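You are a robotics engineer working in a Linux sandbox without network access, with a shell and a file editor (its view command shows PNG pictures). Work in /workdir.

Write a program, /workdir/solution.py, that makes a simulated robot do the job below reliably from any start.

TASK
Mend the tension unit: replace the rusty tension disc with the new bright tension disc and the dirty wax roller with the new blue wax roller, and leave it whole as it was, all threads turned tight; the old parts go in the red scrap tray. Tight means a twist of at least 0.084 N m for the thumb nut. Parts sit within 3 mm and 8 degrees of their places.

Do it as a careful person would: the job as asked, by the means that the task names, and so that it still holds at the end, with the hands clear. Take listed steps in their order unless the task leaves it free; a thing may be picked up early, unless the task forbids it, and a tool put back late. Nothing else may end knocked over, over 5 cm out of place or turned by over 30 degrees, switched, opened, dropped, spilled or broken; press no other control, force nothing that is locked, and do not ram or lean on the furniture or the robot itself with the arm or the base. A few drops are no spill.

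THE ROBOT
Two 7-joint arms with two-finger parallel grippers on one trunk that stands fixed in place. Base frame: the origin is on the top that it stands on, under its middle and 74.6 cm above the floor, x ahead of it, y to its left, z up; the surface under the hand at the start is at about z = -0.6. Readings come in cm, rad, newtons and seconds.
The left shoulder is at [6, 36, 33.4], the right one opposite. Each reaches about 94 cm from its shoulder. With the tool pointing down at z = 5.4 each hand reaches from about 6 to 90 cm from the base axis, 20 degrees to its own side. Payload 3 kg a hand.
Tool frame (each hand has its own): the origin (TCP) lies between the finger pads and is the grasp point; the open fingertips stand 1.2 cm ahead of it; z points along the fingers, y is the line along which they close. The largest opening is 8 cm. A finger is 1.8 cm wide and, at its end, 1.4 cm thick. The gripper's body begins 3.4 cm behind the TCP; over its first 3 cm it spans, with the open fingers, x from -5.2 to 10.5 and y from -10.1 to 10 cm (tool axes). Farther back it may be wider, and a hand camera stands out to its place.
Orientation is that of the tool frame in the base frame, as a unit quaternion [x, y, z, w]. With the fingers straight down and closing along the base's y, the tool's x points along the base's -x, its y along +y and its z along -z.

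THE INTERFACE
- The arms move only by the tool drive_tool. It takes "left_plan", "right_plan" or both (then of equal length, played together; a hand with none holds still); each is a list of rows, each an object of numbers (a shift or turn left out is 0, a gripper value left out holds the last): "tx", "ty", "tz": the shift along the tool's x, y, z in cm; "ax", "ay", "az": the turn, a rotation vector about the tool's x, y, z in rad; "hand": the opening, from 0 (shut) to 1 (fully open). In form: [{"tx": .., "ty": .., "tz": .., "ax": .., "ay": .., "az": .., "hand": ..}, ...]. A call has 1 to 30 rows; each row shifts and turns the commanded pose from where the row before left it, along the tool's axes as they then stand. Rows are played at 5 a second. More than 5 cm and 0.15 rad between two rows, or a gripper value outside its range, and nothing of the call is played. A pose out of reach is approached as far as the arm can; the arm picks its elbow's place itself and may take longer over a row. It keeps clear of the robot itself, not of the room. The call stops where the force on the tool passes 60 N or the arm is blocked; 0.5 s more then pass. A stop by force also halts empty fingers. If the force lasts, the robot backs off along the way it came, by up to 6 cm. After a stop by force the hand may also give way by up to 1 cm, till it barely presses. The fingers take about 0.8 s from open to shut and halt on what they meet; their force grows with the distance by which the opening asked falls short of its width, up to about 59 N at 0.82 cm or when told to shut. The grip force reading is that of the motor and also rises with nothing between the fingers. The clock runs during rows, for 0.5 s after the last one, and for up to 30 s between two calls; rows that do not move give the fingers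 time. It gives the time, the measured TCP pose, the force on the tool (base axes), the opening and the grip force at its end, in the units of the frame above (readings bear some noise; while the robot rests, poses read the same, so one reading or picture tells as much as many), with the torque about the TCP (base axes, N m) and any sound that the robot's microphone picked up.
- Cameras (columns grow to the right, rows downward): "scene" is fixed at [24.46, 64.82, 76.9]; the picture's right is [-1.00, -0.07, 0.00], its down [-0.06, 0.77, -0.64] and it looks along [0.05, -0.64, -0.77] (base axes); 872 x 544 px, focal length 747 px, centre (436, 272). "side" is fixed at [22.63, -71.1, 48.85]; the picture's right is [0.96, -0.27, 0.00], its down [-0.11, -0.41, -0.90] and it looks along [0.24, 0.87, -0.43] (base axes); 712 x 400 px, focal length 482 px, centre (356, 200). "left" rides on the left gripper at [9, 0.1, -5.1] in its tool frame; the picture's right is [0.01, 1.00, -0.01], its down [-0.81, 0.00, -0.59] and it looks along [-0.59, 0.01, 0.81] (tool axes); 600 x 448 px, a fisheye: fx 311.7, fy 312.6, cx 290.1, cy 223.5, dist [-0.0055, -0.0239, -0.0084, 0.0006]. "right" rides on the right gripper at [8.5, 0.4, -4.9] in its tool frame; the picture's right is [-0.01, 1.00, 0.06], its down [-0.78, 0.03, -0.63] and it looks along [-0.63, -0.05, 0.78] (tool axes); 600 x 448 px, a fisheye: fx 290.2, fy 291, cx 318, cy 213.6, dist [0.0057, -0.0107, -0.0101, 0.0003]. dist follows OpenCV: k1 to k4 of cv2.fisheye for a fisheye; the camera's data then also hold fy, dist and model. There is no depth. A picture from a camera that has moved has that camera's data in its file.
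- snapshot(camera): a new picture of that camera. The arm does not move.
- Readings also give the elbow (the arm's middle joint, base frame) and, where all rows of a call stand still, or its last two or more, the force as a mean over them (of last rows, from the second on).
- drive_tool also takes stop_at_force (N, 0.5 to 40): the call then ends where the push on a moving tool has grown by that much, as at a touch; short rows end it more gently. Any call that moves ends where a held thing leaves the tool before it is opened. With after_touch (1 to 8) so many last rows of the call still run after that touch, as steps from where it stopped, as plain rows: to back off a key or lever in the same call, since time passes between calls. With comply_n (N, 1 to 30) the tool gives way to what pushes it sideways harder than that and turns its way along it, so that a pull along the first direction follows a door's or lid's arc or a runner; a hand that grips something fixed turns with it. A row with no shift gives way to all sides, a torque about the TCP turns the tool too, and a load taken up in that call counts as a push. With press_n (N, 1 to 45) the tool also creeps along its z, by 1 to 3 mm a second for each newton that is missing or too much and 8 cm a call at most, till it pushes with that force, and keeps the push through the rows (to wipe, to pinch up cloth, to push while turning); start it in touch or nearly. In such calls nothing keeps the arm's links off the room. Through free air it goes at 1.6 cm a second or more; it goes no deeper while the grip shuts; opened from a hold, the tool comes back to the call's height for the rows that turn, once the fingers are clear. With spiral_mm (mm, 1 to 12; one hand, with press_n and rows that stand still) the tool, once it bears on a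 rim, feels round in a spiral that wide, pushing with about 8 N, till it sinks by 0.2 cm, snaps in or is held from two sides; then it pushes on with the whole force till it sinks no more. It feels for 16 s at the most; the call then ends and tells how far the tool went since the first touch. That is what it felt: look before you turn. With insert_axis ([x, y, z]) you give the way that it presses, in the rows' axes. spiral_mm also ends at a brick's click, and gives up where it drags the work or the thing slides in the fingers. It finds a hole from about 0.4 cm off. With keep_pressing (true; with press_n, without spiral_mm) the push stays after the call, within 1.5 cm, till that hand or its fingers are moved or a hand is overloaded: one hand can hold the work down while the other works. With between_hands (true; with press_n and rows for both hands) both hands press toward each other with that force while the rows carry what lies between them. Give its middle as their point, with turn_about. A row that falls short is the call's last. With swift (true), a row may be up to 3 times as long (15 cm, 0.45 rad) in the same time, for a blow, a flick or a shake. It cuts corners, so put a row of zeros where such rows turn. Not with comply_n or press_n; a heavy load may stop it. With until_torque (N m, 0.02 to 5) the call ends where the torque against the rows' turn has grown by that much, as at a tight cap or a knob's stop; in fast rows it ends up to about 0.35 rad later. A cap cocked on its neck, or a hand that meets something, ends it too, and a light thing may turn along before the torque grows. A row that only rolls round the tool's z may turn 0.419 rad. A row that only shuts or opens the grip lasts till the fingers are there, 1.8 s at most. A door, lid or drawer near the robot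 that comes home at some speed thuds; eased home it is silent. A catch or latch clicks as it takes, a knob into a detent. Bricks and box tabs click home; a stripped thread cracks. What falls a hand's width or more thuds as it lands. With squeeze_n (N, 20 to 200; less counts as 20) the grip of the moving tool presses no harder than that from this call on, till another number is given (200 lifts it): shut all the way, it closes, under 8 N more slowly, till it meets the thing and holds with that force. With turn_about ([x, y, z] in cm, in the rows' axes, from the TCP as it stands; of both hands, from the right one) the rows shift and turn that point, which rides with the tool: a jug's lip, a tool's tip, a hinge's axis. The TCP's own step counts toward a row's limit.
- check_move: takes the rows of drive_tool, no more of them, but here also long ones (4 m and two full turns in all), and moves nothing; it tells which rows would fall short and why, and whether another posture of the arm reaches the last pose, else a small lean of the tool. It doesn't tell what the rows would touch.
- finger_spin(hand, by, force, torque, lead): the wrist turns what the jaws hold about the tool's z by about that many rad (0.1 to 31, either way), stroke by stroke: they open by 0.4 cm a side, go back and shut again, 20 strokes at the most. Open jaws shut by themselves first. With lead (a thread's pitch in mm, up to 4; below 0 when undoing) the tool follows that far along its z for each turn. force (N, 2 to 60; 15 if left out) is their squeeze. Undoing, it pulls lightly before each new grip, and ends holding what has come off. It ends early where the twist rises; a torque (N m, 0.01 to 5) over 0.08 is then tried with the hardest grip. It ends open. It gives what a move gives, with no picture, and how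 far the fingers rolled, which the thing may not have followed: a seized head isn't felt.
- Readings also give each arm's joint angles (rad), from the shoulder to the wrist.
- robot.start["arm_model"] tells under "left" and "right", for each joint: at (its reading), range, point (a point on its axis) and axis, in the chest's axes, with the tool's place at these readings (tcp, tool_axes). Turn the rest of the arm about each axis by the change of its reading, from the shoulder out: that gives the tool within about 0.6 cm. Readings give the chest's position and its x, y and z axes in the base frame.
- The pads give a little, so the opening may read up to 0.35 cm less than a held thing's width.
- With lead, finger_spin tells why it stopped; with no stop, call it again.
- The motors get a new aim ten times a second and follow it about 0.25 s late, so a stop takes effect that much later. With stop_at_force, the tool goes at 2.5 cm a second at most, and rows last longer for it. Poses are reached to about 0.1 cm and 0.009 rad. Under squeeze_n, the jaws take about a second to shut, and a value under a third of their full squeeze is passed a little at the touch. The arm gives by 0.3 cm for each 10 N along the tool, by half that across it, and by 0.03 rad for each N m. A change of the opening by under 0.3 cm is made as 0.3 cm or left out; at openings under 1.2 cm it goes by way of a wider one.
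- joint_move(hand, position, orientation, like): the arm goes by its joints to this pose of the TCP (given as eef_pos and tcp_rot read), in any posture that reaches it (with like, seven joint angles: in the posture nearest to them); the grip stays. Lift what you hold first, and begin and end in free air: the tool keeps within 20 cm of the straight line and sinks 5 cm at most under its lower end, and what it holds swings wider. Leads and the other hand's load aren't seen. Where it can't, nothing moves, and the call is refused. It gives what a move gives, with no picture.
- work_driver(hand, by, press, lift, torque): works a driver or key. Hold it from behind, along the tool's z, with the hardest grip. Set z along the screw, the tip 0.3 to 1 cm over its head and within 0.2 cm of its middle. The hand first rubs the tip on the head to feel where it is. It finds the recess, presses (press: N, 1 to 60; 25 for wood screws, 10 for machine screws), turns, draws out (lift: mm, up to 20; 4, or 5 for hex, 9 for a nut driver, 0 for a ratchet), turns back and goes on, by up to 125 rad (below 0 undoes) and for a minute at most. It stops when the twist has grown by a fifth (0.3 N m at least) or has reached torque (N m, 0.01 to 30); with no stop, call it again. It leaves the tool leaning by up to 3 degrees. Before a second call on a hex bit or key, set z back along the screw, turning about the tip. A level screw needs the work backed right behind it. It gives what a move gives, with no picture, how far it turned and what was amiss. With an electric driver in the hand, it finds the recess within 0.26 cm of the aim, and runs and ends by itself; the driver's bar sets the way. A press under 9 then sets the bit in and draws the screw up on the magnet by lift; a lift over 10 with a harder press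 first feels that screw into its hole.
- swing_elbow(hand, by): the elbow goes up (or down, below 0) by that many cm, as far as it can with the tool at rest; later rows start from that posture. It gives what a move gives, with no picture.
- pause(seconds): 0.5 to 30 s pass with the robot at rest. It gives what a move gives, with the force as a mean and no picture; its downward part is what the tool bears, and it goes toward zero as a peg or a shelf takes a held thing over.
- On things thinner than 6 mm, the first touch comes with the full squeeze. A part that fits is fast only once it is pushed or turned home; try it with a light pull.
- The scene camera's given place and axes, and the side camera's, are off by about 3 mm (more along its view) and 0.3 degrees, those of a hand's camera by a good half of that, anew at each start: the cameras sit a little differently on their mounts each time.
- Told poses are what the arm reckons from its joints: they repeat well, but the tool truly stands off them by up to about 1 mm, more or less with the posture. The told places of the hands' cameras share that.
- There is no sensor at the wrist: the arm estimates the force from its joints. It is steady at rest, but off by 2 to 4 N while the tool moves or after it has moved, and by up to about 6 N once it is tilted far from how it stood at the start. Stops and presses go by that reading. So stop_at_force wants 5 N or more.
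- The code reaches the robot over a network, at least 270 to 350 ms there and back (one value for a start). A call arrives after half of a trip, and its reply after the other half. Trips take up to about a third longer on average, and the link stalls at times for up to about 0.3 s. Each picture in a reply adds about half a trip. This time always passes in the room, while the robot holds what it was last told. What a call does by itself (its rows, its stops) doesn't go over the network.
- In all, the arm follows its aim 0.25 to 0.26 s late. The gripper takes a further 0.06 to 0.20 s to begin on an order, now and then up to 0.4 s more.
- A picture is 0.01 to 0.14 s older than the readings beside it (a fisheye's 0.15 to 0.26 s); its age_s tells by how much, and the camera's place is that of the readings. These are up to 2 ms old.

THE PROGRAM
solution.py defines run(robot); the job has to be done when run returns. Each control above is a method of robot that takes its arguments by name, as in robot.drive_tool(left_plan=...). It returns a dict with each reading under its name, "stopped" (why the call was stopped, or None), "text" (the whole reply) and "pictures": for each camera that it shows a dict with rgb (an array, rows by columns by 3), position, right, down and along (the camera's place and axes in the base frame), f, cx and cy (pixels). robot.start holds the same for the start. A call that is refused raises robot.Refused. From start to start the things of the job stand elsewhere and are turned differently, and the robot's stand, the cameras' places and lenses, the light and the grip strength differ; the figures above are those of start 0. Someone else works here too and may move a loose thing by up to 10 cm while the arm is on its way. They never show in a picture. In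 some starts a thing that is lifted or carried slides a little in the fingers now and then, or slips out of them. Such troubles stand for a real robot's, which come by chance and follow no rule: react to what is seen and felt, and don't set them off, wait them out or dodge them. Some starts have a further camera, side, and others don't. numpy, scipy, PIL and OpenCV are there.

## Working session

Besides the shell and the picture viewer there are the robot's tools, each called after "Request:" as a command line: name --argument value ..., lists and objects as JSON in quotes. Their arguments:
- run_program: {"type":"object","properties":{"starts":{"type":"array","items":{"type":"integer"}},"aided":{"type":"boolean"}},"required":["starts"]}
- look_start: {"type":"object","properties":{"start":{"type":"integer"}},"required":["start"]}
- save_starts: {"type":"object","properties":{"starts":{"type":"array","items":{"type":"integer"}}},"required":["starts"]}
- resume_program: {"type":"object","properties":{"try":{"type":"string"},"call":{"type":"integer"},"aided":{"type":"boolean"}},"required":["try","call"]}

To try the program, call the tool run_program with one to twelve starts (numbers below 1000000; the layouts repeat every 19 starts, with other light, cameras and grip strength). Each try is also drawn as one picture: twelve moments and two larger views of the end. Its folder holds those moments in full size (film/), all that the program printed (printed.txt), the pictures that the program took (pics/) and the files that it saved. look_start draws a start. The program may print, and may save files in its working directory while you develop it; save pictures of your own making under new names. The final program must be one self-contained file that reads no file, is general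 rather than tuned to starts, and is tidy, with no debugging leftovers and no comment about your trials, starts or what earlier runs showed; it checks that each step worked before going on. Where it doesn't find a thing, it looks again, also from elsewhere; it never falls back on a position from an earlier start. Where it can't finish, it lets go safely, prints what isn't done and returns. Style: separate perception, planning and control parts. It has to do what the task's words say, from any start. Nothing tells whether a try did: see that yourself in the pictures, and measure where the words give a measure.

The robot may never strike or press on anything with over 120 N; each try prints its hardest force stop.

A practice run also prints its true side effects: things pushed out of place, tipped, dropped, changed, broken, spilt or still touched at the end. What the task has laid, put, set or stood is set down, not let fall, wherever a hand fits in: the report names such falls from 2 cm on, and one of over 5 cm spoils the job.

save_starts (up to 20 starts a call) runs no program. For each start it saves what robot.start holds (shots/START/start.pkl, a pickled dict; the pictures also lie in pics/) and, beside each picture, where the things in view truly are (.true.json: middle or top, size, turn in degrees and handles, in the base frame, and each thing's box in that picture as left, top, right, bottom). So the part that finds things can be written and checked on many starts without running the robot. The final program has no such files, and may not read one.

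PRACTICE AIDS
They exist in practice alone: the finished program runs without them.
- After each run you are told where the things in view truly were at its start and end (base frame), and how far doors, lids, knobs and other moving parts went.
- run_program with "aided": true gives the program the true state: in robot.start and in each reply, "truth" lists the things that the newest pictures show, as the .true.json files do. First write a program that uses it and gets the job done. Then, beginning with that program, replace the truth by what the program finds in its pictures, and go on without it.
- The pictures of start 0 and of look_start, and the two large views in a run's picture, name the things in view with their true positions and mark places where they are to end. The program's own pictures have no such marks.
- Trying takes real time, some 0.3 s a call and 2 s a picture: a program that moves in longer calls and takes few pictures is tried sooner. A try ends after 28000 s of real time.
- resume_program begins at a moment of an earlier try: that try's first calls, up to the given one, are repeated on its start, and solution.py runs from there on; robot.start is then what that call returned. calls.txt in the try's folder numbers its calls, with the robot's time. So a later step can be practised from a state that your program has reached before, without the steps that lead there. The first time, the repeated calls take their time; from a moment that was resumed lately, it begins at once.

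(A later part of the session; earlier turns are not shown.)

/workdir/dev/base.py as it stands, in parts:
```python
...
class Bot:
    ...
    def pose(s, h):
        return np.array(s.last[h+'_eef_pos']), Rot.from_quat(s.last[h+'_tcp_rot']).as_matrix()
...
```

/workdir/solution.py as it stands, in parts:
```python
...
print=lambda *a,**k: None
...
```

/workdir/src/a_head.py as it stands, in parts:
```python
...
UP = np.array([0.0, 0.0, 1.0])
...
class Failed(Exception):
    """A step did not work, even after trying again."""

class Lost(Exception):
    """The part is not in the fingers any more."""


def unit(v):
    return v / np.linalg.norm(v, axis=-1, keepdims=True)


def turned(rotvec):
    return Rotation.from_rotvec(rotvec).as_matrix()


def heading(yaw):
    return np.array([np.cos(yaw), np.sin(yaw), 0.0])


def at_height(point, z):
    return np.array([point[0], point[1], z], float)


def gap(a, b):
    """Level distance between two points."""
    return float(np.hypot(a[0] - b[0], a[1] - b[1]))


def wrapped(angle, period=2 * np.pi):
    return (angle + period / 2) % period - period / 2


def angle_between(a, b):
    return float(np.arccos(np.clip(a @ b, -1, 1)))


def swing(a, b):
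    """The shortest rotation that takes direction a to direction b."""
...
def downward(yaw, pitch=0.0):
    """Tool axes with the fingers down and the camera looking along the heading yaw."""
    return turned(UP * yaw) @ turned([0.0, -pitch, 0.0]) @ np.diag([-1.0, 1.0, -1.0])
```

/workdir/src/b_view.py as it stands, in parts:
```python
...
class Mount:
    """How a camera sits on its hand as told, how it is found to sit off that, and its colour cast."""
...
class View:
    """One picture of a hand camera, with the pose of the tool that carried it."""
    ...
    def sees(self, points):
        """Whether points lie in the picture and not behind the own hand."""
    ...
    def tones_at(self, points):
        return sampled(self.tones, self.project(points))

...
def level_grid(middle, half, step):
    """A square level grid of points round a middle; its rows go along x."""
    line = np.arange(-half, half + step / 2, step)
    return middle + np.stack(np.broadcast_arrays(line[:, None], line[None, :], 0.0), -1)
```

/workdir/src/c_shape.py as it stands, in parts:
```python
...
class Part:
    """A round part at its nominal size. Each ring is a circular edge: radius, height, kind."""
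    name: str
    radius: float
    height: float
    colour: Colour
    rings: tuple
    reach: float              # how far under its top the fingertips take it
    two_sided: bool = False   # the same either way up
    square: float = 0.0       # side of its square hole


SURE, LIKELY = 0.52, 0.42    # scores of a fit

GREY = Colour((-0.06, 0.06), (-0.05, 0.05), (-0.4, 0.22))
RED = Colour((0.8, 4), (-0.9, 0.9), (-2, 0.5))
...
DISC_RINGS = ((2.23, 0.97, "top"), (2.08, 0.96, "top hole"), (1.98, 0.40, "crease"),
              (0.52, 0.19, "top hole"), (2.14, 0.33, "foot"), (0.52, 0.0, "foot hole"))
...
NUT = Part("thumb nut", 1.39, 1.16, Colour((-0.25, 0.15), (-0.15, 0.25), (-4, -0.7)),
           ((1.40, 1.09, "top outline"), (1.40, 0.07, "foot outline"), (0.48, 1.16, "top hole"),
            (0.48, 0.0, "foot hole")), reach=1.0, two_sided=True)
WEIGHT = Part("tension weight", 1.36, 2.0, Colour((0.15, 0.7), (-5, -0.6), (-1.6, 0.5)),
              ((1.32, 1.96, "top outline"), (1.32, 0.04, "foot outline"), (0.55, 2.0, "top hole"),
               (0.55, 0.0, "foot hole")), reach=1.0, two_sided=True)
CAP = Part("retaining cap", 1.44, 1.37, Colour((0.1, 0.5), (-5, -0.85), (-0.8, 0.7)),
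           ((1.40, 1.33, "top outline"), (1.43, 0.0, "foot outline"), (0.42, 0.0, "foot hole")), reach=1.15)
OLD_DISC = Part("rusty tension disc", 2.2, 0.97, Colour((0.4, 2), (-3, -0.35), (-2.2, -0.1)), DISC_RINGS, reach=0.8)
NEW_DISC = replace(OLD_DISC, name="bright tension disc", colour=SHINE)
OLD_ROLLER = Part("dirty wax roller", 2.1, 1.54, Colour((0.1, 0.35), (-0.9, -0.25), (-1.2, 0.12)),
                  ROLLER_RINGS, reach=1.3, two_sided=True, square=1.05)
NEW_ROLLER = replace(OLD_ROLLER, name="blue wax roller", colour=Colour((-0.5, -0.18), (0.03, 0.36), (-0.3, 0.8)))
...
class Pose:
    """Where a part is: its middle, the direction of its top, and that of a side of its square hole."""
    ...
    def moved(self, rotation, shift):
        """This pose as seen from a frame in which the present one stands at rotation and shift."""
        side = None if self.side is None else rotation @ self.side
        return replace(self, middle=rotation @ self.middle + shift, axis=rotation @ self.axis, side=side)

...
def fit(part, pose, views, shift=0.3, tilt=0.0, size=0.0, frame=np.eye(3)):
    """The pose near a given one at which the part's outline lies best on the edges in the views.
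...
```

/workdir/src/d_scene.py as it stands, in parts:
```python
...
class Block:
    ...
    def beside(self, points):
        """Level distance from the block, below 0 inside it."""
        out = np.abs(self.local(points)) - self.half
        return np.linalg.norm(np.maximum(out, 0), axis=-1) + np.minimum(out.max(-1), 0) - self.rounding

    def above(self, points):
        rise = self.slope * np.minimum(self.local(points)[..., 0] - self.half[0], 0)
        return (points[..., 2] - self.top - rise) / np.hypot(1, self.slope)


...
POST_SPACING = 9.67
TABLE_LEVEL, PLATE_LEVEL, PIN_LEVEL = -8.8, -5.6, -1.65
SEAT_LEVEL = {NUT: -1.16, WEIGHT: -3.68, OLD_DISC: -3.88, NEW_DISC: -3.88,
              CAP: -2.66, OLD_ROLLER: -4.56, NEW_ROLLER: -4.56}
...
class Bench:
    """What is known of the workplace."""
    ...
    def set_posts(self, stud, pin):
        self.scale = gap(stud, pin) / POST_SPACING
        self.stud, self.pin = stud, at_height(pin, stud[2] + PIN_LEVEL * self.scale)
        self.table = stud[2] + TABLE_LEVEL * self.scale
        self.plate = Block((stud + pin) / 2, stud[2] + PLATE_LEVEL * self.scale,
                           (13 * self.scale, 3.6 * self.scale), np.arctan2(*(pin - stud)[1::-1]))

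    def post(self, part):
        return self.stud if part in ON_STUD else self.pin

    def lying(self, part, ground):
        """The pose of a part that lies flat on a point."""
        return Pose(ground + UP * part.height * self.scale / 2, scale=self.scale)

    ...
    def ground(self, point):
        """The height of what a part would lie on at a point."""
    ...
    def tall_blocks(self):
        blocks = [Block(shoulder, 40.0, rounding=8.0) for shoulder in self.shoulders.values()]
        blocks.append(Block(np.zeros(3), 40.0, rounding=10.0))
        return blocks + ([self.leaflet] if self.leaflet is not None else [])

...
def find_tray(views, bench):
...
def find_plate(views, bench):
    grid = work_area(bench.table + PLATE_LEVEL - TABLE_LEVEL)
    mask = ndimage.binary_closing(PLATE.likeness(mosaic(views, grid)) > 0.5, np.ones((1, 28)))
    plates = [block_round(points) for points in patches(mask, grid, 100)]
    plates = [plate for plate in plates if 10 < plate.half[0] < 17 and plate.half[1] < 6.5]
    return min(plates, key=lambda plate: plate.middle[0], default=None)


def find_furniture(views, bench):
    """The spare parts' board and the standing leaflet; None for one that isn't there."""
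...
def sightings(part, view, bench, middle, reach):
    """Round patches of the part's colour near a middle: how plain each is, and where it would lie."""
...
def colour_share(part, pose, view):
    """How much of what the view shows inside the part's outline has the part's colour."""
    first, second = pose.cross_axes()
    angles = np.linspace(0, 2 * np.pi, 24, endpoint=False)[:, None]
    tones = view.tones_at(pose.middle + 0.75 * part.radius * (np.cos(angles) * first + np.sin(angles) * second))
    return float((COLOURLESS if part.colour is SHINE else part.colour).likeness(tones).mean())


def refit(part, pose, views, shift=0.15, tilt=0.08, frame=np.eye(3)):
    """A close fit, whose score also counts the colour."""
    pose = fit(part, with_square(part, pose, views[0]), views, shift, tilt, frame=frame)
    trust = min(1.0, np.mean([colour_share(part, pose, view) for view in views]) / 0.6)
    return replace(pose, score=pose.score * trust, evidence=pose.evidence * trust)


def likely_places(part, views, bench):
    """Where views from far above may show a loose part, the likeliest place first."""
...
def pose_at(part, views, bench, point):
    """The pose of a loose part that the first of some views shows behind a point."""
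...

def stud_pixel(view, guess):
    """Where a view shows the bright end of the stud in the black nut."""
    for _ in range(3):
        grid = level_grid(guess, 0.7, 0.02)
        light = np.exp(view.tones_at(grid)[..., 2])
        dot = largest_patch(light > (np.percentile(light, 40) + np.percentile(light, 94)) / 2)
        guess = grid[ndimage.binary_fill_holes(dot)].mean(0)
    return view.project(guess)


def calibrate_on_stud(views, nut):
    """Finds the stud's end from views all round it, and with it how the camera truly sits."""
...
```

```bash
cd /workdir && python - <<'EOF'
s=open('src/c_shape.py').read()
s=s.replace('''    two_sided: bool = False ''','''    proof: float              # the least evidence for a fit to count as this part
    two_sided: bool = False ''')
s=s.replace('(0.48, 0.0, "foot hole")), reach=1.0,','(0.48, 0.0, "foot hole")), reach=0.95, proof=16,').replace('(0.55, 0.0, "foot hole")), reach=1.0,','(0.55, 0.0, "foot hole")), reach=1.0, proof=17,').replace('reach=1.15)','\n           reach=1.15, proof=14)').replace('DISC_RINGS, reach=0.8)','\n                DISC_RINGS, reach=0.8, proof=45)').replace('reach=1.3,','reach=1.3, proof=28,').replace(', \n',',\n')
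open('src/c_shape.py','w').write(s)
s=open('src/a_head.py').read()
s=s.replace('''class Lost(Exception):
    """The part is not in the fingers any more."""
''','''class Mishap(Exception):
    """Something went otherwise than planned; the step can be tried again."""
''')
open('src/a_head.py','w').write(s)
import pickle
d=pickle.load(open('shots/0/start.pkl','rb')); m=d['arm_model']['right']; print(type(m), m.keys() if isinstance(m,dict) else ''); print(str(m)[:1300])
EOF
cat > src/e_plan.py <<'EOF'
# ------------------------------------------------------------------------------------------
# Planning
# ------------------------------------------------------------------------------------------

FINGERTIP = 1.2       # from the TCP to the ends of the fingers
WRIST = 21.0          # from the TCP back to the wrist
LOOK_PITCH = -0.45    # at this pitch the camera looks nearly straight down
YAWS = np.arange(24) * np.pi / 12


@dataclass
class Stance:
    """A pose of a tool."""
    tcp: np.ndarray
    axes: np.ndarray

    @property
    def yaw(self):
        ahead = -swing(self.axes[:, 2], -UP) @ self.axes[:, 0]
        return float(np.arctan2(ahead[1], ahead[0]))

    def shifted(self, shift):
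        return Stance(self.tcp + shift, self.axes)

    def raised(self, height):
        return self.shifted(UP * height)

    def at_least(self, z):
        return self.raised(max(z - self.tcp[2], 0.0))

    def backed(self, distance):
        return self.shifted(-distance * self.axes[:, 2])

    def local(self, pose):
        return pose.moved(self.axes.T, -self.axes.T @ self.tcp)

    def world(self, pose):
        return pose.moved(self.axes, self.tcp)


@dataclass
class Limb:
    """The build of an arm, as far as planning needs it."""
    shoulder: np.ndarray
    roll_range: tuple
    camera: np.ndarray

    def polar(self, point):
        return gap(point, self.shoulder), float(np.arctan2(*(point - self.shoulder)[1::-1]))

    def roll(self, stance):
        """About where the last joint stands in a stance."""
        middle = np.mean(self.roll_range)
        return middle + wrapped(self.polar(stance.tcp)[1] - stance.yaw - middle)

    def strain(self, stance):
        """0 for an easy stance, rising toward the ends of the arm's range; infinite beyond them."""
        roll = self.roll(stance)
        spare = min(roll - self.roll_range[0], self.roll_range[1] - roll)
        stretch = gap(stance.backed(WRIST).tcp, self.shoulder)
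        if spare < 0.3 or not 28 < stretch < 76:
            return np.inf
        return 0.25 * abs(roll) + max(0.8 - spare, 0) + 0.1 * max(abs(stretch - 52) - 19, 0)

    def hand_points(self, opening):
        """Points on the underside of the hand in the tool's frame, the fingertips first."""
        fingers = [(x, sign * (opening / 2 + out), z)
                   for out, z in ((0, FINGERTIP), (0.7, FINGERTIP), (1.4, FINGERTIP), (1.7, 0.3), (2.2, -0.6),
                                  (3.0, -1.6), (4.0, -2.6))
                   for x in (-0.9, 0, 0.9) for sign in (-1, 1)]
        body = [(x, y, z) for x, z in ((-3.3, -4.6), (-2.1, -3.4), (0, -3.4), (2.1, -3.4), (3.3, -4.6))
                for y in np.linspace(-10.2, 10.2, 15)]
        box = [(x, y, -4.2) for x in (-5.2, -4.0) for y in (-2.2, -1.1, 0, 1.1, 2.2)]
        camera = [self.camera + (x, y, 0.4) for x in (-2, -0.7, 0.7, 2) for y in (-2.2, -0.7, 0.7, 2.2)]
        return np.array(fingers + body + box + camera)

    def clearance(self, stances, opening, blocks):
        """For each stance, about how far hand and forearm stay from the blocks."""
        tcps, axes = np.array([s.tcp for s in stances]), np.array([s.axes for s in stances])
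        hand = self.hand_points(opening)
        wrists = tcps - WRIST * axes[:, :, 2]
        inward = unit((self.shoulder - wrists) * [1, 1, 0])
        forearm = [wrists + back * inward + side * np.cross(UP, inward) + UP * (0.3 * max(back - 12, 0) - 7)
                   for back in (-5, 2, 9, 16, 24, 32) for side in (-7, 0, 7)]
        points = np.concatenate([tcps[:, None] + hand @ axes.transpose(0, 2, 1), np.stack(forearm, 1)], 1)
        allowance = np.append(np.where(hand[:, 2] == FINGERTIP, 12.0, 1.0), np.ones(len(forearm)))
        return np.min([np.maximum(block.beside(points), (block.above(points) + 0.04) * allowance).min(1)
                       for block in blocks], 0)


def cruise_height(bench):
    """A height of the TCP at which a held part passes over the unit."""
    return bench.table - TABLE_LEVEL * bench.scale + 4.0


def path(limb, waypoints, first_roll, step=4.0, turn=0.13):
    """Close stances through waypoints. They sweep round the shoulder and keep the wrist in its range."""
    stances = []
    rolls = [first_roll] + [limb.roll(stance) for stance in waypoints[1:]]
    for k, (start, goal) in enumerate(zip(waypoints, waypoints[1:])):
        if abs(wrapped(goal.yaw - start.yaw)) < 0.2 and gap(start.tcp, goal.tcp) < 3:
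            rolls[k + 1] = rolls[k] + wrapped(rolls[k + 1] - rolls[k])
        ends = np.array([[*limb.polar(s.tcp), s.tcp[2], roll, *s.axes[:, 2]]
                         for s, roll in ((start, rolls[k]), (goal, rolls[k + 1]))])
        change = ends[1] - ends[0]
        length = np.linalg.norm([change[0], change[1] * ends[:, 0].max(), change[2]])
        angle = abs(change[1] - change[3]) + 1.2 * angle_between(start.axes[:, 2], goal.axes[:, 2])
        count = int(max(length / step, angle / turn)) + 1
        for share in np.arange(1, count + 1) / count:
            radius, bearing, z, roll, *pointing = ends[0] + share * change
            stances.append(Stance(at_height(limb.shoulder + radius * heading(bearing), z),
                                  swing(-UP, unit(np.array(pointing))) @ downward(bearing - roll)))
    return stances


def route(limb, bench, start, first_roll, goal):
    """Waypoints from a stance to the cruising height over a goal that keep off the tall things."""
    low = cruise_height(bench)
    up, over = start.at_least(low), goal.at_least(low)
    routes = [[up, over]]
    if bench.plate is not None:
        hub = [bench.plate.middle[0] + 2, (up.tcp[1] + over.tcp[1]) / 2, max(up.tcp[2], over.tcp[2])]
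        radius, bearing = limb.polar(np.array(hub))
        hub = at_height(limb.shoulder + max(radius, 32) * heading(bearing), hub[2])
        routes.append([up, Stance(hub, downward(bearing)), over])
    routes += [[up, up.at_least(z), over.at_least(z), over] for z in (low + 8, low + 16, low + 24)]
    margins = [limb.clearance(path(limb, waypoints, first_roll, 2.0), 8.0, bench.tall_blocks()).min()
               for waypoints in routes]
    return routes[int(np.argmax(np.minimum(margins, min(2.5, max(margins) - 0.2))))]


def ranked(limb, bench, options, opening, without=None, least=0.25):
    """The stances among (stance, cost) options that the arm can take and come to, the best first."""
    options = [(stance, cost + limb.strain(stance)) for stance, cost in options]
    options = [option for option in options if np.isfinite(option[1])]
    if not options:
        return []
    stances, costs = zip(*options)
    blocks = bench.blocks(without)
    room = np.minimum(limb.clearance(stances, opening, blocks),
                      limb.clearance([stance.backed(2.5) for stance in stances], opening, blocks))
    return [stances[k] for k in np.argsort(costs - 1.2 * np.minimum(room, 2.0)) if room[k] > least]


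def overlooks(limb, bench, point, z):
    """Stances at about the height z from which the camera looks straight down on a point."""
    options = []
    for yaw in YAWS:
        axes = downward(yaw, LOOK_PITCH)
        for rise in (0, 5, 10, 16):
            for ahead in (2, -3, 7):
                tcp = at_height(point - axes @ limb.camera - ahead * heading(yaw), z + rise)
                options.append((Stance(tcp, axes), 0.15 * rise + 0.1 * abs(ahead - 2)))
    return ranked(limb, bench, options, 8.0, least=1.5)


def side_looks(limb, bench, point, yaw):
    """Stances, near a heading if it can be, from which the camera sees a point aslant."""
    options = [(Stance(at_height(point - short * heading(yaw + turn), cruise_height(bench) + rise),
                       downward(yaw + turn)), abs(wrapped(turn)) + 0.15 * rise + 0.1 * abs(short - 3))
               for turn in YAWS for rise in (0, 5, 10) for short in (3, 0)]
    return ranked(limb, bench, options, 8.0, least=1.5)


def grasp_stance(part, pose, closing, lean=0.0):
    """The grasp across the part along a closing direction, with the fingers leaning off its axis."""
    top = pose.axis if pose.axis[2] >= 0 else -pose.axis
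    closing = unit(closing - top * (closing @ top))
    pointing = turned(closing * lean) @ -top
    depth = (part.reach - part.height / 2) * pose.scale
    return Stance(pose.middle + pointing * (depth - FINGERTIP),
                  np.column_stack([np.cross(closing, pointing), closing, pointing]))


def grasps(limb, bench, part, pose, opening):
    """Ways to take a part, the best first."""
    leans = [0.0] if min(pose.tilt, np.pi - pose.tilt) < 0.1 else np.arange(-8, 9) * 0.2
    options = [(grasp_stance(part, pose, heading(yaw), lean), 1.5 * abs(lean)) for yaw in YAWS for lean in leans
               if abs(heading(yaw) @ pose.axis) < 0.6]
    return ranked(limb, bench, options, opening, part)


def carrying(held, axes, middle):
    """The stance nearest to some tool axes that stands a held part upright with its middle at a point."""
    axis = axes @ held.axis
    axes = swing(axis, UP if axis[2] >= 0 else -UP) @ axes
    return Stance(middle - axes @ held.middle, axes)


def squared(held, axes, target):
    """As carrying, to a target pose, with the square hole turned as the target's."""
    stance = carrying(held, axes, target.middle)
    if target.side is None:
        return stance
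    side = stance.axes @ held.side
    turn = wrapped(np.arctan2(np.cross(side, target.side)[2], side @ target.side), np.pi / 2)
    return carrying(held, turned(UP * turn) @ stance.axes, target.middle)


def placings(limb, bench, part, held, targets):
    """Stances that bring a held part to one of some (pose, cost) targets, the best first."""
    options = [(squared(held, downward(yaw), target), cost) for target, cost in targets
               for yaw in (YAWS if target.side is None else YAWS[::6])]
    return ranked(limb, bench, options, 2 * part.radius * bench.scale + 1.0, part, least=0.0)


def free_spots(bench, part, limbs, shunned):
    """Roomy places on the table near the part's post that all the given arms reach, with their costs."""
    grid = level_grid(at_height(bench.post(part), bench.table), 26, 1.0).reshape(-1, 3)
    room = np.min([block.beside(grid) - (3 if block.top > bench.table + 12 else 0)
                   for block in bench.blocks(part) if block.top > bench.table + 0.1]
                  + [np.linalg.norm((grid - spot)[:, :2], axis=1) for spot in shunned], 0)
    cost = 0.05 * np.linalg.norm(grid - bench.post(part), axis=1) - 0.5 * np.minimum(room, 7.0)
    for limb in limbs:
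        cost += 0.4 * np.maximum(np.abs(np.linalg.norm((grid - limb.shoulder)[:, :2], axis=1) - 50) - 16, 0)
    spots = []
    for k in np.argsort(cost):
        if room[k] > 3.5 and len(spots) < 5 and all(gap(grid[k], pose.middle) > 4 for pose, _ in spots):
            spots.append((bench.lying(part, grid[k]), cost[k]))
    return spots


def tray_spots(bench, part):
    """Places on the tray's floor that no other part takes up, with their costs."""
    spots = []
    for along in (-3.2, 3.2, -4.2, 4.2, -2.0, 2.0):
        for across in (0.0, -1.5, 1.5):
            point = at_height(bench.tray.point(along, across), bench.table + TRAY_FLOOR)
            if all(gap(point, pose.middle) > 5.2 for other, pose in bench.parts.items() if other is not part):
                spots.append((bench.lying(part, point), abs(abs(along) - 3.2) + abs(across)))
    return spots


EOF
cat > src/f_arm.py <<'EOF'
# ------------------------------------------------------------------------------------------
# Control
# ------------------------------------------------------------------------------------------

TOUCH = 6.0    # N; a push that has grown by this much counts as a touch


class Arm:
    """Moves one arm, works its fingers and takes its camera's pictures."""

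    def __init__(self, robot, hand):
        self.robot, self.hand = robot, hand
        self.part = self.held = None    # what the fingers hold, and its pose in the tool's frame
        self._read(robot.start)
        self.mount = Mount(robot.start["pictures"][hand], self.stance.tcp, self.stance.axes)
        joints = robot.start["arm_model"][hand]["joints"]
        shoulder = robot.start["chest position"] + np.array(joints[1]["point"]) @ robot.start["chest axes"]
        self.limb = Limb(shoulder, tuple(joints[6]["range"]), self.mount.place)

    def _read(self, reply):
        self.stance = Stance(np.array(reply[self.hand + "_eef_pos"], float),
                             Rotation.from_quat(reply[self.hand + "_tcp_rot"]).as_matrix())
        self.opening = reply[self.hand + "_gripper_width"]
        self.force = np.array(reply[self.hand + "_wrist_force"], float)
        self.last_joint = reply[self.hand + "_joint angles"][6]
        return reply

    @property
    def roll(self):
        return self.last_joint + wrapped(self.limb.roll(self.stance) - self.last_joint)

    def _rows(self, stances):
        rows = []
        for start, goal in zip([self.stance] + stances, stances):
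            step = [*start.axes.T @ (goal.tcp - start.tcp), *Rotation.from_matrix(start.axes.T @ goal.axes).as_rotvec()]
            rows.append(dict(zip(("tx", "ty", "tz", "ax", "ay", "az"), map(float, step))))
        return rows

    def drive(self, rows, **options):
        """Plays rows; gives why they were stopped, or None."""
        for first in range(0, len(rows), 30):
            reply = self._read(self.robot.drive_tool(**{self.hand + "_plan": rows[first:first + 30]}, **options))
            if reply["stopped"]:
                self.wait(0.5)
            self.check_hold()
            if reply["stopped"]:
                return reply["stopped"]
        return None

    def check_hold(self):
        if self.part is not None and self.opening < 2 * self.part.radius - 1.2:
            part, self.part = self.part, None
            raise Mishap(f"the {part.name} slipped out of the fingers")

    def wait(self, seconds):
        self._read(self.robot.pause(seconds=seconds))

    def reaches(self, waypoints):
        """Whether the robot finds all of a way through waypoints in reach."""
        rows = self._rows(path(self.limb, [self.stance] + waypoints, self.roll, 14.0, 0.8))
        try:
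            return "fall short" not in self.robot.check_move(**{self.hand + "_plan": rows})["text"]
        except self.robot.Refused:
            return False

    def move(self, *waypoints, step=4.0, opening=None):
        """Goes through waypoints in free air."""
        rows = self._rows(path(self.limb, [self.stance, *waypoints], self.roll, min(step, 2.5) if self.part else step))
        if opening is not None:
            rows[-1]["hand"] = opening / 8
        stopped = self.drive(rows + [{}])
        goal = waypoints[-1]
        if stopped or np.linalg.norm(self.stance.tcp - goal.tcp) > 1.2 or np.abs(self.stance.axes - goal.axes).max() > 0.1:
            raise Mishap(f"the {self.hand} hand did not get where it was sent ({stopped})")

    def creep(self, goal, step=0.5, force=TOUCH):
        """Goes toward a goal till it touches something; gives how far it stayed short."""
        rows = self._rows(path(self.limb, [self.stance, goal], self.roll, step, 0.05))
        stopped = self.drive(rows, stop_at_force=force)
        return float(np.linalg.norm(goal.tcp - self.stance.tcp)) if stopped else 0.0

    def press(self, force, seconds=1.0, **options):
        """Pushes straight down with a force."""
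        axis = [float(v) for v in self.stance.axes.T @ -UP]
        return self.drive([{}] * round(5 * seconds), press_n=force, insert_axis=axis, **options)

    def open_to(self, opening):
        self.part = None
        self.drive([{"hand": min(opening / 8, 1.0)}, {}])

    def shut(self, squeeze):
        self.drive([{"hand": 0.0}, {}, {}], squeeze_n=squeeze)

    def spin(self, **options):
        """Turns what is between the fingers, stroke by stroke; gives why that ended."""
        return self._read(self.robot.finger_spin(hand=self.hand, **options))["stopped"] or ""

    def look(self):
        picture = self.robot.snapshot(camera=self.hand)["pictures"][self.hand]
        view = View(picture, self.mount, self.opening, self.part is not None)
        self.stance = Stance(view.tcp, view.axes)
        return view


EOF
```

```text
<class 'dict'> dict_keys(['at', 'range', 'point', 'axis', 'slides', 'tcp', 'tool_axes'])
{'at': [0.44035, 0.48066, 0.07889, 1.44059, -0.0384, 1.22121, 0.5229], 'range': [[-2.86234, 2.86234], [-1.72788, 1.72788], [-2.86234, 2.86234], [0.10472, 3.03687], [-2.86234, 2.86234], [-0.57596, 3.12414], [-3.64774, 2.07694]], 'point': [[6.0, -36.0, 0.0], [6.0, -36.0, 0.0], [19.22, -29.77, 28.02], [25.54, -26.07, 24.22], [59.39, -6.9, 18.84], [59.39, -6.9, 18.84], [67.01, -2.49, 8.15]], 'axis': [[0.0, 0.0, 1.0], [-0.4263, 0.9046, 0.0], [0.4182, 0.1971, 0.8867], [-0.4882, 0.872, 0.0364], [0.8138, 0.4699, -0.3418], [-0.5, 0.8661, 0.0003], [0.0005, 0.0006, -1.0]], 'slides': [False, False, False, False, False, False, False], 'tcp': [67.02, -2.48, -1.85], 'tool_axes': [[-1.0, -0.0006, -0.0005], [-0.0006, 1.0, 0.0006], [0.0005, 0.0006, -1.0]]}
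```

```bash
cd /workdir && grep -h -n "finger_spin" runs/00[3-8]_start0/solution.py | cut -c1-220; grep -h "finger_spin" runs/003_start0/calls.txt runs/008_start0/calls.txt | cut -c1-200 | head -30; grep -h "fingers rolled" runs/003_start0/printed.txt | cut -c1-260 | head
```

```text
69:        rep=b.call('finger_spin',k==0,hand=h,by=-6.28,force=20,lead=-1.25); b.short(rep,h)
66:        rep=b.call('finger_spin',hand=h,by=6.28 if k==0 else 12.56,force=15,lead=1.2,torque=0.12); b.short(rep,h)
69:    rep=b.call('finger_spin',True,hand=h,by=1.5,force=15,lead=1.2,torque=0.12); b.short(rep,h); b.snap(h); b.tr('nut')
77:    b.call('finger_spin',hand=h,by=4,force=15,lead=1.2,torque=0.12); rd('spin')
78:    b.call('finger_spin',hand=h,by=1,force=15,lead=1.2,torque=0.12); rd('spin')
79:    b.call('finger_spin',hand=h,by=1,force=15,lead=1.2,torque=0.2); rd('spin')
11 60.6 s finger_spin
13 96.2 s finger_spin
15 132.4 s finger_spin
17 168.6 s finger_spin
19 204.6 s finger_spin
21 240.8 s finger_spin
23 261.9 s finger_spin
46 76.7 s finger_spin
48 90.9 s finger_spin
50 104.8 s finger_spin
fingers rolled: -6.283
    {'stopped': None, 'time_s': 60.6, 'fingers rolled': -6.283, 'strokes': 5}
    {'stopped': None, 'time_s': 96.2, 'fingers rolled': -6.283, 'strokes': 4}
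    {'stopped': None, 'time_s': 132.4, 'fingers rolled': -6.283, 'strokes': 4}
    {'stopped': None, 'time_s': 168.6, 'fingers rolled': -6.283, 'strokes': 4}
    {'stopped': None, 'time_s': 204.6, 'fingers rolled': -6.283, 'strokes': 4}
    {'stopped': None, 'time_s': 240.8, 'fingers rolled': -6.283, 'strokes': 4}
    {'stopped': 'it has come off its thread and is still held', 'time_s': 261.9, 'fingers rolled': -4.887, 'strokes': 3}
```

```bash
cd /workdir && python - <<'EOF'
s=open('src/f_arm.py').read()
s=s.replace('''        joints = robot.start["arm_model"][hand]["joints"]
        shoulder = robot.start["chest position"] + np.array(joints[1]["point"]) @ robot.start["chest axes"]
        self.limb = Limb(shoulder, tuple(joints[6]["range"]), self.mount.place)''','''        model = robot.start["arm_model"][hand]
        shoulder = robot.start["chest position"] + np.array(model["point"][1]) @ robot.start["chest axes"]
        self.limb = Limb(shoulder, tuple(model["range"][6]), self.mount.place)''')
open('src/f_arm.py','w').write(s)
EOF
cat > src/g_job.py <<'EOF'
# ------------------------------------------------------------------------------------------
# The job
# ------------------------------------------------------------------------------------------

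SURVEY_HEIGHT, CLEAR_HEIGHT = 28.0, 36.0
SURVEY_LINES = {"left": (48.0, 22.0), "right": (-18.0, 8.0)}
REST = {"left": (36.0, 58.0, CLEAR_HEIGHT), "right": (36.0, -45.0, CLEAR_HEIGHT)}
THREAD_LEAD = 1.2        # mm a turn
TIGHTENING_TWIST = 0.35  # N m; it has to overcome the drag of the last part turn as well
SQUEEZE = {NUT: 40, CAP: 55}


class Job:
    """The steps of the repair. The right arm works at the unit; the left fetches what lies out of its reach."""

    def __init__(self, robot):
        self.arms = [Arm(robot, hand) for hand in HANDS]
        self.worker, self.helper = self.arms
        self.bench = Bench({arm.hand: arm.limb.shoulder for arm in self.arms})
        self.fitted = set()     # the parts that sit in their places on the unit
        self.shunned = []       # spots of the table that turned out not to be free
        self.unit_views = []

    # -- getting about

    def travel(self, arm, goal, opening=None):
        """Takes an arm to the cruising height over a goal, with the other arm out of its way."""
        for other in self.arms:
            if other is not arm:
                self.rest(other)
        arm.move(*route(arm.limb, self.bench, arm.stance, arm.roll, goal), opening=opening)

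    def rest(self, arm):
        goal = Stance(np.array(REST[arm.hand]), downward(0.0))
        if np.linalg.norm(arm.stance.tcp - goal.tcp) > 2:
            arm.move(arm.stance.at_least(CLEAR_HEIGHT), goal)

    def rise(self, arm):
        arm.move(arm.stance.backed(1.5), arm.stance.backed(1.5).at_least(cruise_height(self.bench)), step=2.0)

    def first_in_reach(self, arm, stances):
        for other in self.arms:
            if other is not arm and stances:
                self.rest(other)
        for stance in stances[:3] + stances[3:60:3]:
            if arm.reaches(route(arm.limb, self.bench, arm.stance, arm.roll, stance) + [stance]):
                return stance
        return None

    def look_from(self, arm, stances):
        stance = self.first_in_reach(arm, stances)
        if stance is None:
            raise Mishap("there is no place to look from")
        self.travel(arm, stance, None if arm.part else 8.0)
        return arm.look()

    def overlook(self, arm, point, rise=0.0):
        return self.look_from(arm, overlooks(arm.limb, self.bench, point, cruise_height(self.bench) + rise))

    # -- finding things

    def survey(self, ahead=0.0):
        """Views of the whole table from high up, by both hands."""
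        views = []
        for arm in self.arms:
            self.rest(arm)
        for arm in (self.helper, self.worker):
            for y in SURVEY_LINES[arm.hand]:
                self.travel(arm, Stance(np.array([38.0 + ahead, y + ahead / 2, SURVEY_HEIGHT + ahead]),
                                        downward(0.0, LOOK_PITCH)), 8.0)
                views.append(arm.look())
        return views

    def map_bench(self):
        bench = self.bench
        for ahead in (0.0, 4.0, 8.0):
            views = self.survey(ahead)
            bench.plate, bench.tray = find_plate(views, bench), find_tray(views, bench)
            if bench.plate is not None and bench.tray is not None:
                break
        else:
            raise Failed("the unit or the scrap tray is not to be seen")
        bench.board, bench.leaflet = find_furniture(views, bench)
        for part in (NEW_DISC, NEW_ROLLER):
            for place in likely_places(part, views, bench)[:1]:
                bench.parts[part] = Pose(place)

    def measure_unit(self):
        """Finds both posts exactly, and on the way how the working hand's camera truly sits."""
        arm, bench = self.worker, self.bench
        view = self.overlook(arm, bench.plate.middle, 3.0)
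        nut, cap = (top_part(part, view, bench) for part in (NUT, CAP))
        if nut is None or cap is None:
            raise Mishap("the nut or the cap is not to be seen on the unit")
        yaw = arm.limb.polar(nut.middle)[1]
        nut_views, cap_views = [], []
        for pose, views, looks in ((cap, cap_views, ((-0.6, 4, 8), (-0.6, 0, 5.5), (0.6, 0, 5.5))),
                                   (nut, nut_views, ((1.6, 0, 4), (-1.3, 0, 4), (0, 4, 8), (0, 0, 4)))):
            for turn, ahead, height in looks:
                stance = Stance(pose.middle + ahead * heading(yaw + turn) + UP * height, downward(yaw + turn))
                self.travel(arm, stance)
                views.append(arm.look())
        stud, miss = calibrate_on_stud(nut_views, nut)
        cap = fit(CAP, cap, cap_views, 0.4, size=0.03)
        nut = fit(NUT, Pose(stud - UP * NUT.height / 2, scale=gap(stud, cap.middle) / POST_SPACING), nut_views, 0.1)
        if miss > 3 or min(nut.score, cap.score) < LIKELY or abs(cap.scale - nut.scale) > 0.04:
            raise Mishap("the views of the unit don't agree")
        top = nut.middle + UP * NUT.height * nut.scale / 2
        arm.shut(20)
        arm.move(Stance(top + UP * (FINGERTIP + 1.0), downward(yaw)))
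        if not arm.creep(arm.stance.raised(-2.0), 0.1):
            raise Mishap("the nut is not where it was seen")
        error = float(np.clip(arm.stance.tcp[2] - FINGERTIP - top[2], -0.5, 0.5))
        arm.move(arm.stance.raised(1.5))
        arm.mount.shift = arm.mount.shift - UP * error
        bench.set_posts(stud + UP * error, cap.middle)
        self.fitted = {NUT, WEIGHT, OLD_DISC, CAP, OLD_ROLLER}
        bench.parts.update({part: bench.seat(part) for part in self.fitted})

    def nearest_arm(self, point):
        return self.worker if gap(point, self.worker.limb.shoulder) < 73 else self.helper

    def inspect(self, part, place):
        """Looks closely for a part near a place; gives its pose and the views of it, or None."""
        bench = self.bench
        arm = self.nearest_arm(place)
        above = self.overlook(arm, place)
        poses = [pose_at(part, [above], bench, point) for _, point in sightings(part, above, bench, place, 16)]
        pose = max(poses, key=lambda pose: pose.evidence, default=None)
        if pose is None or pose.evidence < 0.6 * part.proof:
            return None
        if gap(pose.middle, place) > 3:
            arm = self.nearest_arm(pose.middle)
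            above = self.overlook(arm, pose.middle)
        views = [above, self.look_from(arm, side_looks(arm.limb, bench, pose.middle, arm.stance.yaw))]
        pose = pose_at(part, views, bench, pose.middle)
        return (pose, views) if pose.evidence > part.proof and pose.score > LIKELY else None

    def places_to_try(self, part):
        if part in self.bench.parts:
            last = self.bench.parts.pop(part).middle
            yield from (last, last)
        for ahead in (0.0, 8.0):
            yield from likely_places(part, self.survey(ahead), self.bench)[:3]

    def locate(self, part):
        for place in self.places_to_try(part):
            found = self.inspect(part, place)
            if found:
                self.bench.parts[part] = found[0]
                return found
        raise Failed(f"the {part.name} is not to be found")

    def sits(self, part):
        """Looks whether a part sits in its place on the unit, and notes the answer."""
        arm, seat = self.worker, self.bench.seat(part)
        if gap(arm.stance.tcp, seat.middle) > 2 or arm.stance.axes[2, 2] > -0.98:
            self.travel(arm, Stance(seat.middle, downward(arm.limb.polar(seat.middle)[1] - 0.4)))
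        pose = refit(part, seat, [arm.look()], (0.08, 0.08, 0.3), 0.04)
        if pose.score > SEATED and abs(pose.middle[2] - seat.middle[2]) < 0.2 and pose.tilt < 0.12:
            self.fitted.add(part)
            self.bench.parts[part] = seat
        else:
            self.fitted.discard(part)
        return part in self.fitted

    # -- taking, holding and putting down

    def pick(self, part):
        """Takes a part from wherever it is; gives the arm that holds it."""
        for arm in self.arms:
            if arm.part is part:
                return arm
        pose, views = (self.bench.seat(part), []) if part in self.fitted else self.locate(part)
        first = self.nearest_arm(pose.middle)
        for arm in sorted(self.arms, key=lambda arm: arm is not first):
            for slack in (1.4, 0.7):
                opening = 2 * part.radius * pose.scale + slack
                grasp = self.first_in_reach(arm, grasps(arm.limb, self.bench, part, pose, opening))
                if grasp is not None:
                    self.grasp(arm, part, pose, views, grasp, opening)
                    self.lift(arm)
                    return arm
        raise Failed(f"no hand gets at the {part.name}")

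    def reach_for(self, arm, part, pose, views, grasp, opening):
        """Brings the open fingers round a part, with a last look on the way; gives the part's pose."""
        near = grasp.backed(2.8)
        self.travel(arm, near, opening)
        if arm.creep(near, force=10) > 0.5:
            raise Mishap(f"something is in the way to the {part.name}")
        if views:
            view = arm.look()
            seen = refit(part, pose, [view], 0.25)
            if seen.score < LIKELY:
                raise Mishap(f"the {part.name} is no longer where it was")
            seen = refit(part, seen, [view] + [v for v in views if v.mount is arm.mount])
            grasp, pose = grasp.shifted(seen.middle - pose.middle), seen
        short = arm.creep(grasp, 0.3)
        if short > 0.4:
            raise Mishap(f"the fingers don't get round the {part.name}")
        return pose

    def grasp(self, arm, part, pose, views, grasp, opening):
        pose = self.reach_for(arm, part, pose, views, grasp, opening)
        arm.shut(SQUEEZE.get(part, 30))
        if abs(arm.opening + 0.1 - 2 * part.radius * pose.scale) > 0.45:
            arm.open_to(opening)
            self.fitted.discard(part)
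            raise Mishap(f"the fingers did not close on the {part.name}")
        self.note_hold(arm, part, pose)

    def note_hold(self, arm, part, pose):
        held = arm.stance.local(pose)
        arm.part, arm.held = part, replace(held, middle=held.middle * [1, 0, 1])
        self.fitted.discard(part)
        self.bench.parts.pop(part, None)

    def lift(self, arm):
        """Draws the held part straight up, slowly while it may be on a post."""
        top = self.bench.post(arm.part)
        if gap(arm.stance.tcp, top) < 2:
            arm.move(arm.stance.at_least(top[2] + 2.8), step=0.4)
            arm.move(arm.stance.at_least(cruise_height(self.bench)))
        else:
            self.rise(arm)

    def see_hold(self, arm):
        """Looks how the part sits in the fingers now; gives the view, and whether the part was made out."""
        view = arm.look()
        pose = pose_in_hand(arm.part, arm.stance.world(arm.held), view)
        if pose.score > LIKELY:
            arm.held = arm.stance.local(pose)
        return view, pose.score > LIKELY

    def let_go(self, arm):
        """Opens the fingers a little and draws the hand back."""
        self.bench.parts[arm.part] = arm.stance.world(arm.held)
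        arm.open_to(arm.opening + 1.1)
        self.rise(arm)

    def set_down(self, arm, spots, ground):
        """Lays the held part on one of some spots, if a look shows the bare ground's colour there."""
        part = arm.part
        self.see_hold(arm)
        stance = self.first_in_reach(arm, placings(arm.limb, self.bench, part, arm.held, spots))
        if stance is None:
            raise Mishap(f"there is no room to put the {part.name} down")
        middle = stance.world(arm.held).middle
        self.travel(arm, stance)
        view, _ = self.see_hold(arm)
        if not is_bare(view, at_height(middle, self.bench.ground(middle)), part.radius + 0.3, ground):
            self.shunned.append(middle)
            raise Mishap(f"the spot for the {part.name} is taken")
        arm.move(carrying(arm.held, stance.axes, middle).raised(3.5))
        if arm.creep(carrying(arm.held, stance.axes, middle).raised(-1.0), 0.25) > 2.2:
            raise Mishap(f"the {part.name} met something on the way down")
        self.let_go(arm)

    def lay_aside(self, arm):
        limbs = [arm.limb, self.worker.limb]
        self.set_down(arm, free_spots(self.bench, arm.part, limbs, self.shunned), GREY)

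    def fetch(self, part):
        """Gets a part into the working hand."""
        while self.pick(part) is not self.worker:
            self.lay_aside(self.helper)

    def thread_on(self, part):
        """Fetches a part and lowers it on its post as far as it goes; gives how high over its seat it stays."""
        arm, bench = self.worker, self.bench
        self.fetch(part)
        seat, top = bench.seat(part), bench.post(part)[2]
        entry = top - (seat.middle[2] - part.height * bench.scale / 2)
        _, made_out = self.see_hold(arm)
        stance = self.first_in_reach(arm, placings(arm.limb, bench, part, arm.held, [(seat, 0.0)]))
        if stance is None or not made_out or not is_handy(part, arm.held):
            self.lay_aside(arm)
            raise Mishap(f"the {part.name} sat badly in the fingers")
        self.travel(arm, stance)
        for attempt in range(3):
            for _ in range(3):
                arm.move(stance.raised(entry + 1.2), step=1.0)
                _, made_out = self.see_hold(arm)
                stance = squared(arm.held, stance.axes, seat)
                if gap(stance.tcp, arm.stance.tcp) < 0.25:
                    break
            if not made_out or not is_handy(part, arm.held):
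                break
            arm.move(stance.raised(entry + 0.5), step=0.3)
            arm.creep(stance.raised(entry - 0.4), 0.15)
            if arm.stance.tcp[2] - stance.tcp[2] > entry - 0.25 and attempt:
                arm.press(8, spiral_mm=2 * attempt)
            if arm.stance.tcp[2] - stance.tcp[2] < entry - 0.25:
                arm.creep(stance.raised(-0.4), 0.25)
                return arm.stance.tcp[2] - stance.tcp[2]
        self.lift(arm)
        self.lay_aside(arm)
        raise Mishap(f"the {part.name} did not go on its post")

    # -- the steps

    def remove_nut(self):
        arm, seat = self.worker, self.bench.seat(NUT)
        if NUT in self.fitted:
            opening = 2 * NUT.radius * seat.scale + 1.2
            self.reach_for(arm, NUT, seat, [], grasps(arm.limb, self.bench, NUT, seat, opening)[0], opening)
            start = arm.stance.tcp[2]
            for _ in range(6):
                if "come off" in arm.spin(by=-25, force=25, lead=-THREAD_LEAD):
                    break
            else:
                raise Failed("the thumb nut does not come off")
            arm.shut(SQUEEZE[NUT])
            self.note_hold(arm, NUT, replace(seat, middle=seat.middle + UP * (arm.stance.tcp[2] - start)))
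            self.lift(arm)
        if arm.part is NUT:
            self.lay_aside(arm)

    def remove(self, part):
        self.lay_aside(self.pick(part))

    def scrap(self, part):
        arm, bench = self.worker, self.bench
        self.fetch(part)
        for rise in (8.0, 18.0):
            tray = find_tray([self.overlook(arm, bench.tray.middle, rise)], bench)
            if tray is not None:
                bench.tray = tray
                break
        else:
            raise Mishap("the scrap tray is not where it was")
        self.set_down(arm, tray_spots(bench, part), RED)

    def install(self, part):
        arm = self.worker
        height = self.thread_on(part)
        if part is CAP:
            arm.press(35)
        elif height > 0.6:
            arm.press(8, spiral_mm=2)
        self.let_go(arm)
        if not self.sits(part):
            raise Mishap(f"the {part.name} does not sit in its place")

    def install_nut(self):
        arm = self.worker
        self.thread_on(NUT)
        self.bench.parts[NUT], arm.part = self.bench.seat(NUT), None
        for _ in range(5):
            if "twist" in arm.spin(by=25, force=20, lead=THREAD_LEAD, torque=TIGHTENING_TWIST):
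                break
        arm.open_to(2 * NUT.radius + 1.2)
        self.rise(arm)
        if not self.sits(NUT):
            raise Failed("the thumb nut does not go down")

    def attempt(self, step, *parts):
        """Does a step, and does it again from where things then are if something goes wrong."""
        for _ in range(10):
            try:
                return step(*parts)
            except Mishap as mishap:
                print(f"Trying again: {mishap}.")
                reason = mishap
        raise Failed(reason)

    def run(self):
        steps = [("find the unit and the tray", self.map_bench),
                 ("measure the unit", self.measure_unit),
                 ("take the thumb nut off", self.remove_nut),
                 ("take the weight off", self.remove, WEIGHT),
                 ("scrap the rusty disc", self.scrap, OLD_DISC),
                 ("fit the new disc", self.install, NEW_DISC),
                 ("put the weight back", self.install, WEIGHT),
                 ("screw the thumb nut tight", self.install_nut),
                 ("take the cap off", self.remove, CAP),
                 ("scrap the dirty roller", self.scrap, OLD_ROLLER),
                 ("fit the new roller", self.install, NEW_ROLLER),
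                 ("press the cap back on", self.install, CAP)]
        try:
            while steps:
                self.attempt(*steps[0][1:])
                steps.pop(0)
            print("The tension unit is mended.")
        except Failed as failure:
            print(f"Stopped, as {failure}. Not done: {'; '.join(step[0] for step in steps)}.")
        for arm in self.arms:
            self.rest(arm)


def run(robot):
    Job(robot).run()
EOF
python - <<'EOF'
s=open('/workdir/src/d_scene.py').read()
s=s.replace('''def stud_pixel(''','''def pose_in_hand(part, expected, view):
    """The pose of a held part, which can only have slid or swung between the pads."""
    def settled(start, shift, swing_by):
        pose = fit(part, start, [view], (shift, 0.15, shift), (0.02, swing_by, 0.0), frame=view.axes)
        return refit(part, pose, [view], (0.12, 0.05, 0.12), (0.01, 0.06, 0.0), view.axes)

    poses = [settled(expected, 0.25, 0.1)]
    if poses[0].score < 0.58 or np.linalg.norm(poses[0].middle - expected.middle) > 0.25:
        for x, z, lean in np.ndindex(3, 2, 3):
            start = replace(expected, middle=expected.middle + view.axes @ [0.6 * (x - 1), 0, 0.5 * z], side=None,
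                            axis=turned(view.axes[:, 1] * 0.35 * (lean - 1)) @ expected.axis)
            poses.append(settled(start, 0.35, 0.2))
    return max(poses, key=lambda pose: pose.evidence)


def top_part(part, view, bench):
    """The pose of the nut or the cap in a view from above the unit, or None."""
    z = bench.table - TABLE_LEVEL + SEAT_LEVEL[part] + part.height / 2
    grid = level_grid(at_height(bench.plate.middle, z), 12, 0.2)
    likeness = part.colour.likeness(view.tones_at(grid)) * view.sees(grid) * (bench.plate.beside(grid) < 0)
    point = grid.reshape(-1, 3)[np.argmax(ndimage.gaussian_filter(likeness, 5))]
    frame = swing(UP, unit(view.eye - point))
    pose = fit(part, Pose(point), [view], (0.4, 0.4, 0.3), size=0.04, frame=frame)
    return pose if pose.score > LIKELY and colour_share(part, pose, view) > 0.4 else None


def is_bare(view, spot, radius, colour):
    grid = level_grid(spot, radius, 0.2)
    tones = view.tones_at(grid[np.linalg.norm(grid - spot, axis=-1) < radius])
    return colour.likeness(tones).mean() > 0.8


def stud_pixel(''')
open('/workdir/src/d_scene.py','w').write(s)
s=open('/workdir/src/e_plan.py').read()
s=s.replace('''def placings(''','''def is_handy(part, held):
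    """Whether a part sits in the fingers so that it can be put on its post."""
    upright = abs(held.axis[2]) if part.two_sided else -held.axis[2]
    if part is NUT:
        return upright > np.cos(0.09) and abs(held.middle[0]) < 0.25
    return upright > np.cos(0.3) and abs(held.middle[0]) < 0.75


def placings(''')
open('/workdir/src/e_plan.py','w').write(s)
EOF
sed -i 's/^SURE, LIKELY = 0.52, 0.42 /SURE, LIKELY, SEATED = 0.52, 0.42, 0.36 /' src/c_shape.py
cat > dev/hook.py <<'EOF'


# ===== development logging (not part of the final program) =====
import pickle as _pk, traceback as _tb, functools as _ft
np.set_printoptions(precision=2, suppress=True, linewidth=250)
_LOG=[]; _T={}; _S=dict(n=0,t=0.0,depth=0); _REC=[]
_print=print
def _log(*a): _LOG.append('%3d %5.0f %s%s'%(_S['n'],_S['t'],' '*_S['depth'],' '.join(map(str,a))))
def print(*a): _log('PRINT',*a); _print('[%d]'%_S['n'],*a)
def _f(x):
    if isinstance(x,Part): return x.name
    if isinstance(x,Pose): return 'P(%s ax%s q%.2f e%.0f)'%(x.middle,x.axis,x.score,x.evidence)
    if isinstance(x,Stance): return 'S(%s yaw%.2f z%s)'%(x.tcp,x.yaw,x.axes[:2,2])
    if isinstance(x,Arm): return x.hand
    if isinstance(x,View): return 'V%d'%x.n
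    if isinstance(x,(Job,Bench,Colour)): return ''
    if isinstance(x,(list,tuple)): return '('+','.join(_f(y) for y in x[:3])+')'
    if isinstance(x,float): return '%.2f'%x
    return str(x)
class _Spy:
    def __init__(s,r): s.r=r; s.start=r.start; s.Refused=r.Refused; s.note(r.start)
    def note(s,rep):
        for t in rep.get('truth') or []:
            if isinstance(t,dict): _T[t['name']]=dict(t,n=_S['n'])
    def __getattr__(s,name):
        def call(**kw):
            _S['n']+=1
            rep=getattr(s.r,name)(**kw); s.note(rep); _S['t']=rep.get('time_s',_S['t'])
            h=kw.get('hand') or ('left' if 'left_plan' in kw else 'right')
            if name=='check_move':
                if 'fall short' in rep['text']: _log('. check',rep['text'][:170].replace('\n',' '))
            elif name!='snapshot':
                _log('.',name,h[0],{k:(len(v) if 'plan' in k else v) for k,v in kw.items() if k not in('hand','insert_axis')},rep[h+'_eef_pos'],'F',rep[h+'_wrist_force'],'Tz',rep[h+'_ft_torque'][2],'w',rep[h+'_gripper_width'],'q7',rep[h+'_joint angles'][6],rep['stopped'] or '',{k:v for k,v in rep.items() if not k.startswith(('left','right','chest','text','truth','pictures','stopped','time'))} or '')
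            return rep
        return call
def _truth(part):
    t=_T.get(part.name); return 'TRUE %s t%s y%s @%d'%(t['centre'],t['tilt'],t['yaw'],t['n']) if t else ''
def _wrap(owner,name,enter=True):
    fn=getattr(owner,name) if not isinstance(owner,dict) else owner[name]
    @_ft.wraps(fn)
    def w(*a,**k):
        part=next((x for x in a if isinstance(x,Part)),None) or next((x.part for x in a if isinstance(x,Arm)),None)
        if enter: _log('>',name,*[_f(x) for x in a if isinstance(x,(Part,Arm,Stance,np.ndarray))])
        _S['depth']+=enter
        try: r=fn(*a,**k)
        finally: _S['depth']-=enter
        if name=='pose_in_hand':
            st=Stance(a[2].tcp,a[2].axes); t=_T.get(part.name)
            _log('= in_hand',part.name,'was',st.local(a[1]).middle,'now',_f(st.local(r)),'TRUE %s t%s'%(st.local(Pose(np.array(t['centre']))).middle,t['tilt']) if t and t['n']==_S['n'] else '')
        elif r is not None: _log('=',name,part.name if part and not enter else '',_f(r),_truth(part) if part else '')
        return r
    if isinstance(owner,dict): owner[name]=w
    else: setattr(owner,name,w)
for _n in [n for n,v in vars(Job).items() if callable(v) and not n.startswith('_') and n not in('run','attempt','rest','rise','travel','first_in_reach','look_from','overlook','nearest_arm','places_to_try','see_hold','note_hold','make_way')]: _wrap(Job,_n)
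for _n in ('pose_in_hand','pose_at','calibrate_on_stud','top_part','likely_places','pose_on_post'):
    if _n in globals(): _wrap(globals(),_n,False)
_look=Arm.look
def _look2(s):
    v=_look(s); v.n=_S['n']; m=s.mount
    _REC.append(dict(n=v.n,hand=s.hand,opening=v.opening,loaded=v.loaded,part=s.part and s.part.name,truth={k:t for k,t in _T.items() if t['n']==v.n})); return v
Arm.look=_look2
def run(robot):
    job=None
    try:
        job=Job(_Spy(robot)); (globals().get('_experiment') or Job.run)(job)
    except Exception:
        _log(_tb.format_exc()); _print(_tb.format_exc()[-700:])
    finally:
        open('log.txt','w').write('\n'.join(_LOG)+'\n')
        if job:
            b=job.bench; d=lambda o:None if o is None else vars(o)
            _pk.dump(dict(rec=_REC,mounts={a.hand:vars(a.mount) for a in job.arms},limbs={a.hand:vars(a.limb) for a in job.arms},bench={k:(d(v) if isinstance(v,Block) else v) for k,v in vars(b).items() if k!='parts'}),open('state.pkl','wb'))
EOF
cat > dev/build.sh <<'EOF'
cd /workdir
if [ "$1" = final ]; then cat src/*.py > solution.py; else cat src/*.py dev/hook.py $1 > solution.py; fi
python -c "import solution" && wc -l solution.py
EOF
sh dev/build.sh
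```

```text
1534 solution.py
```

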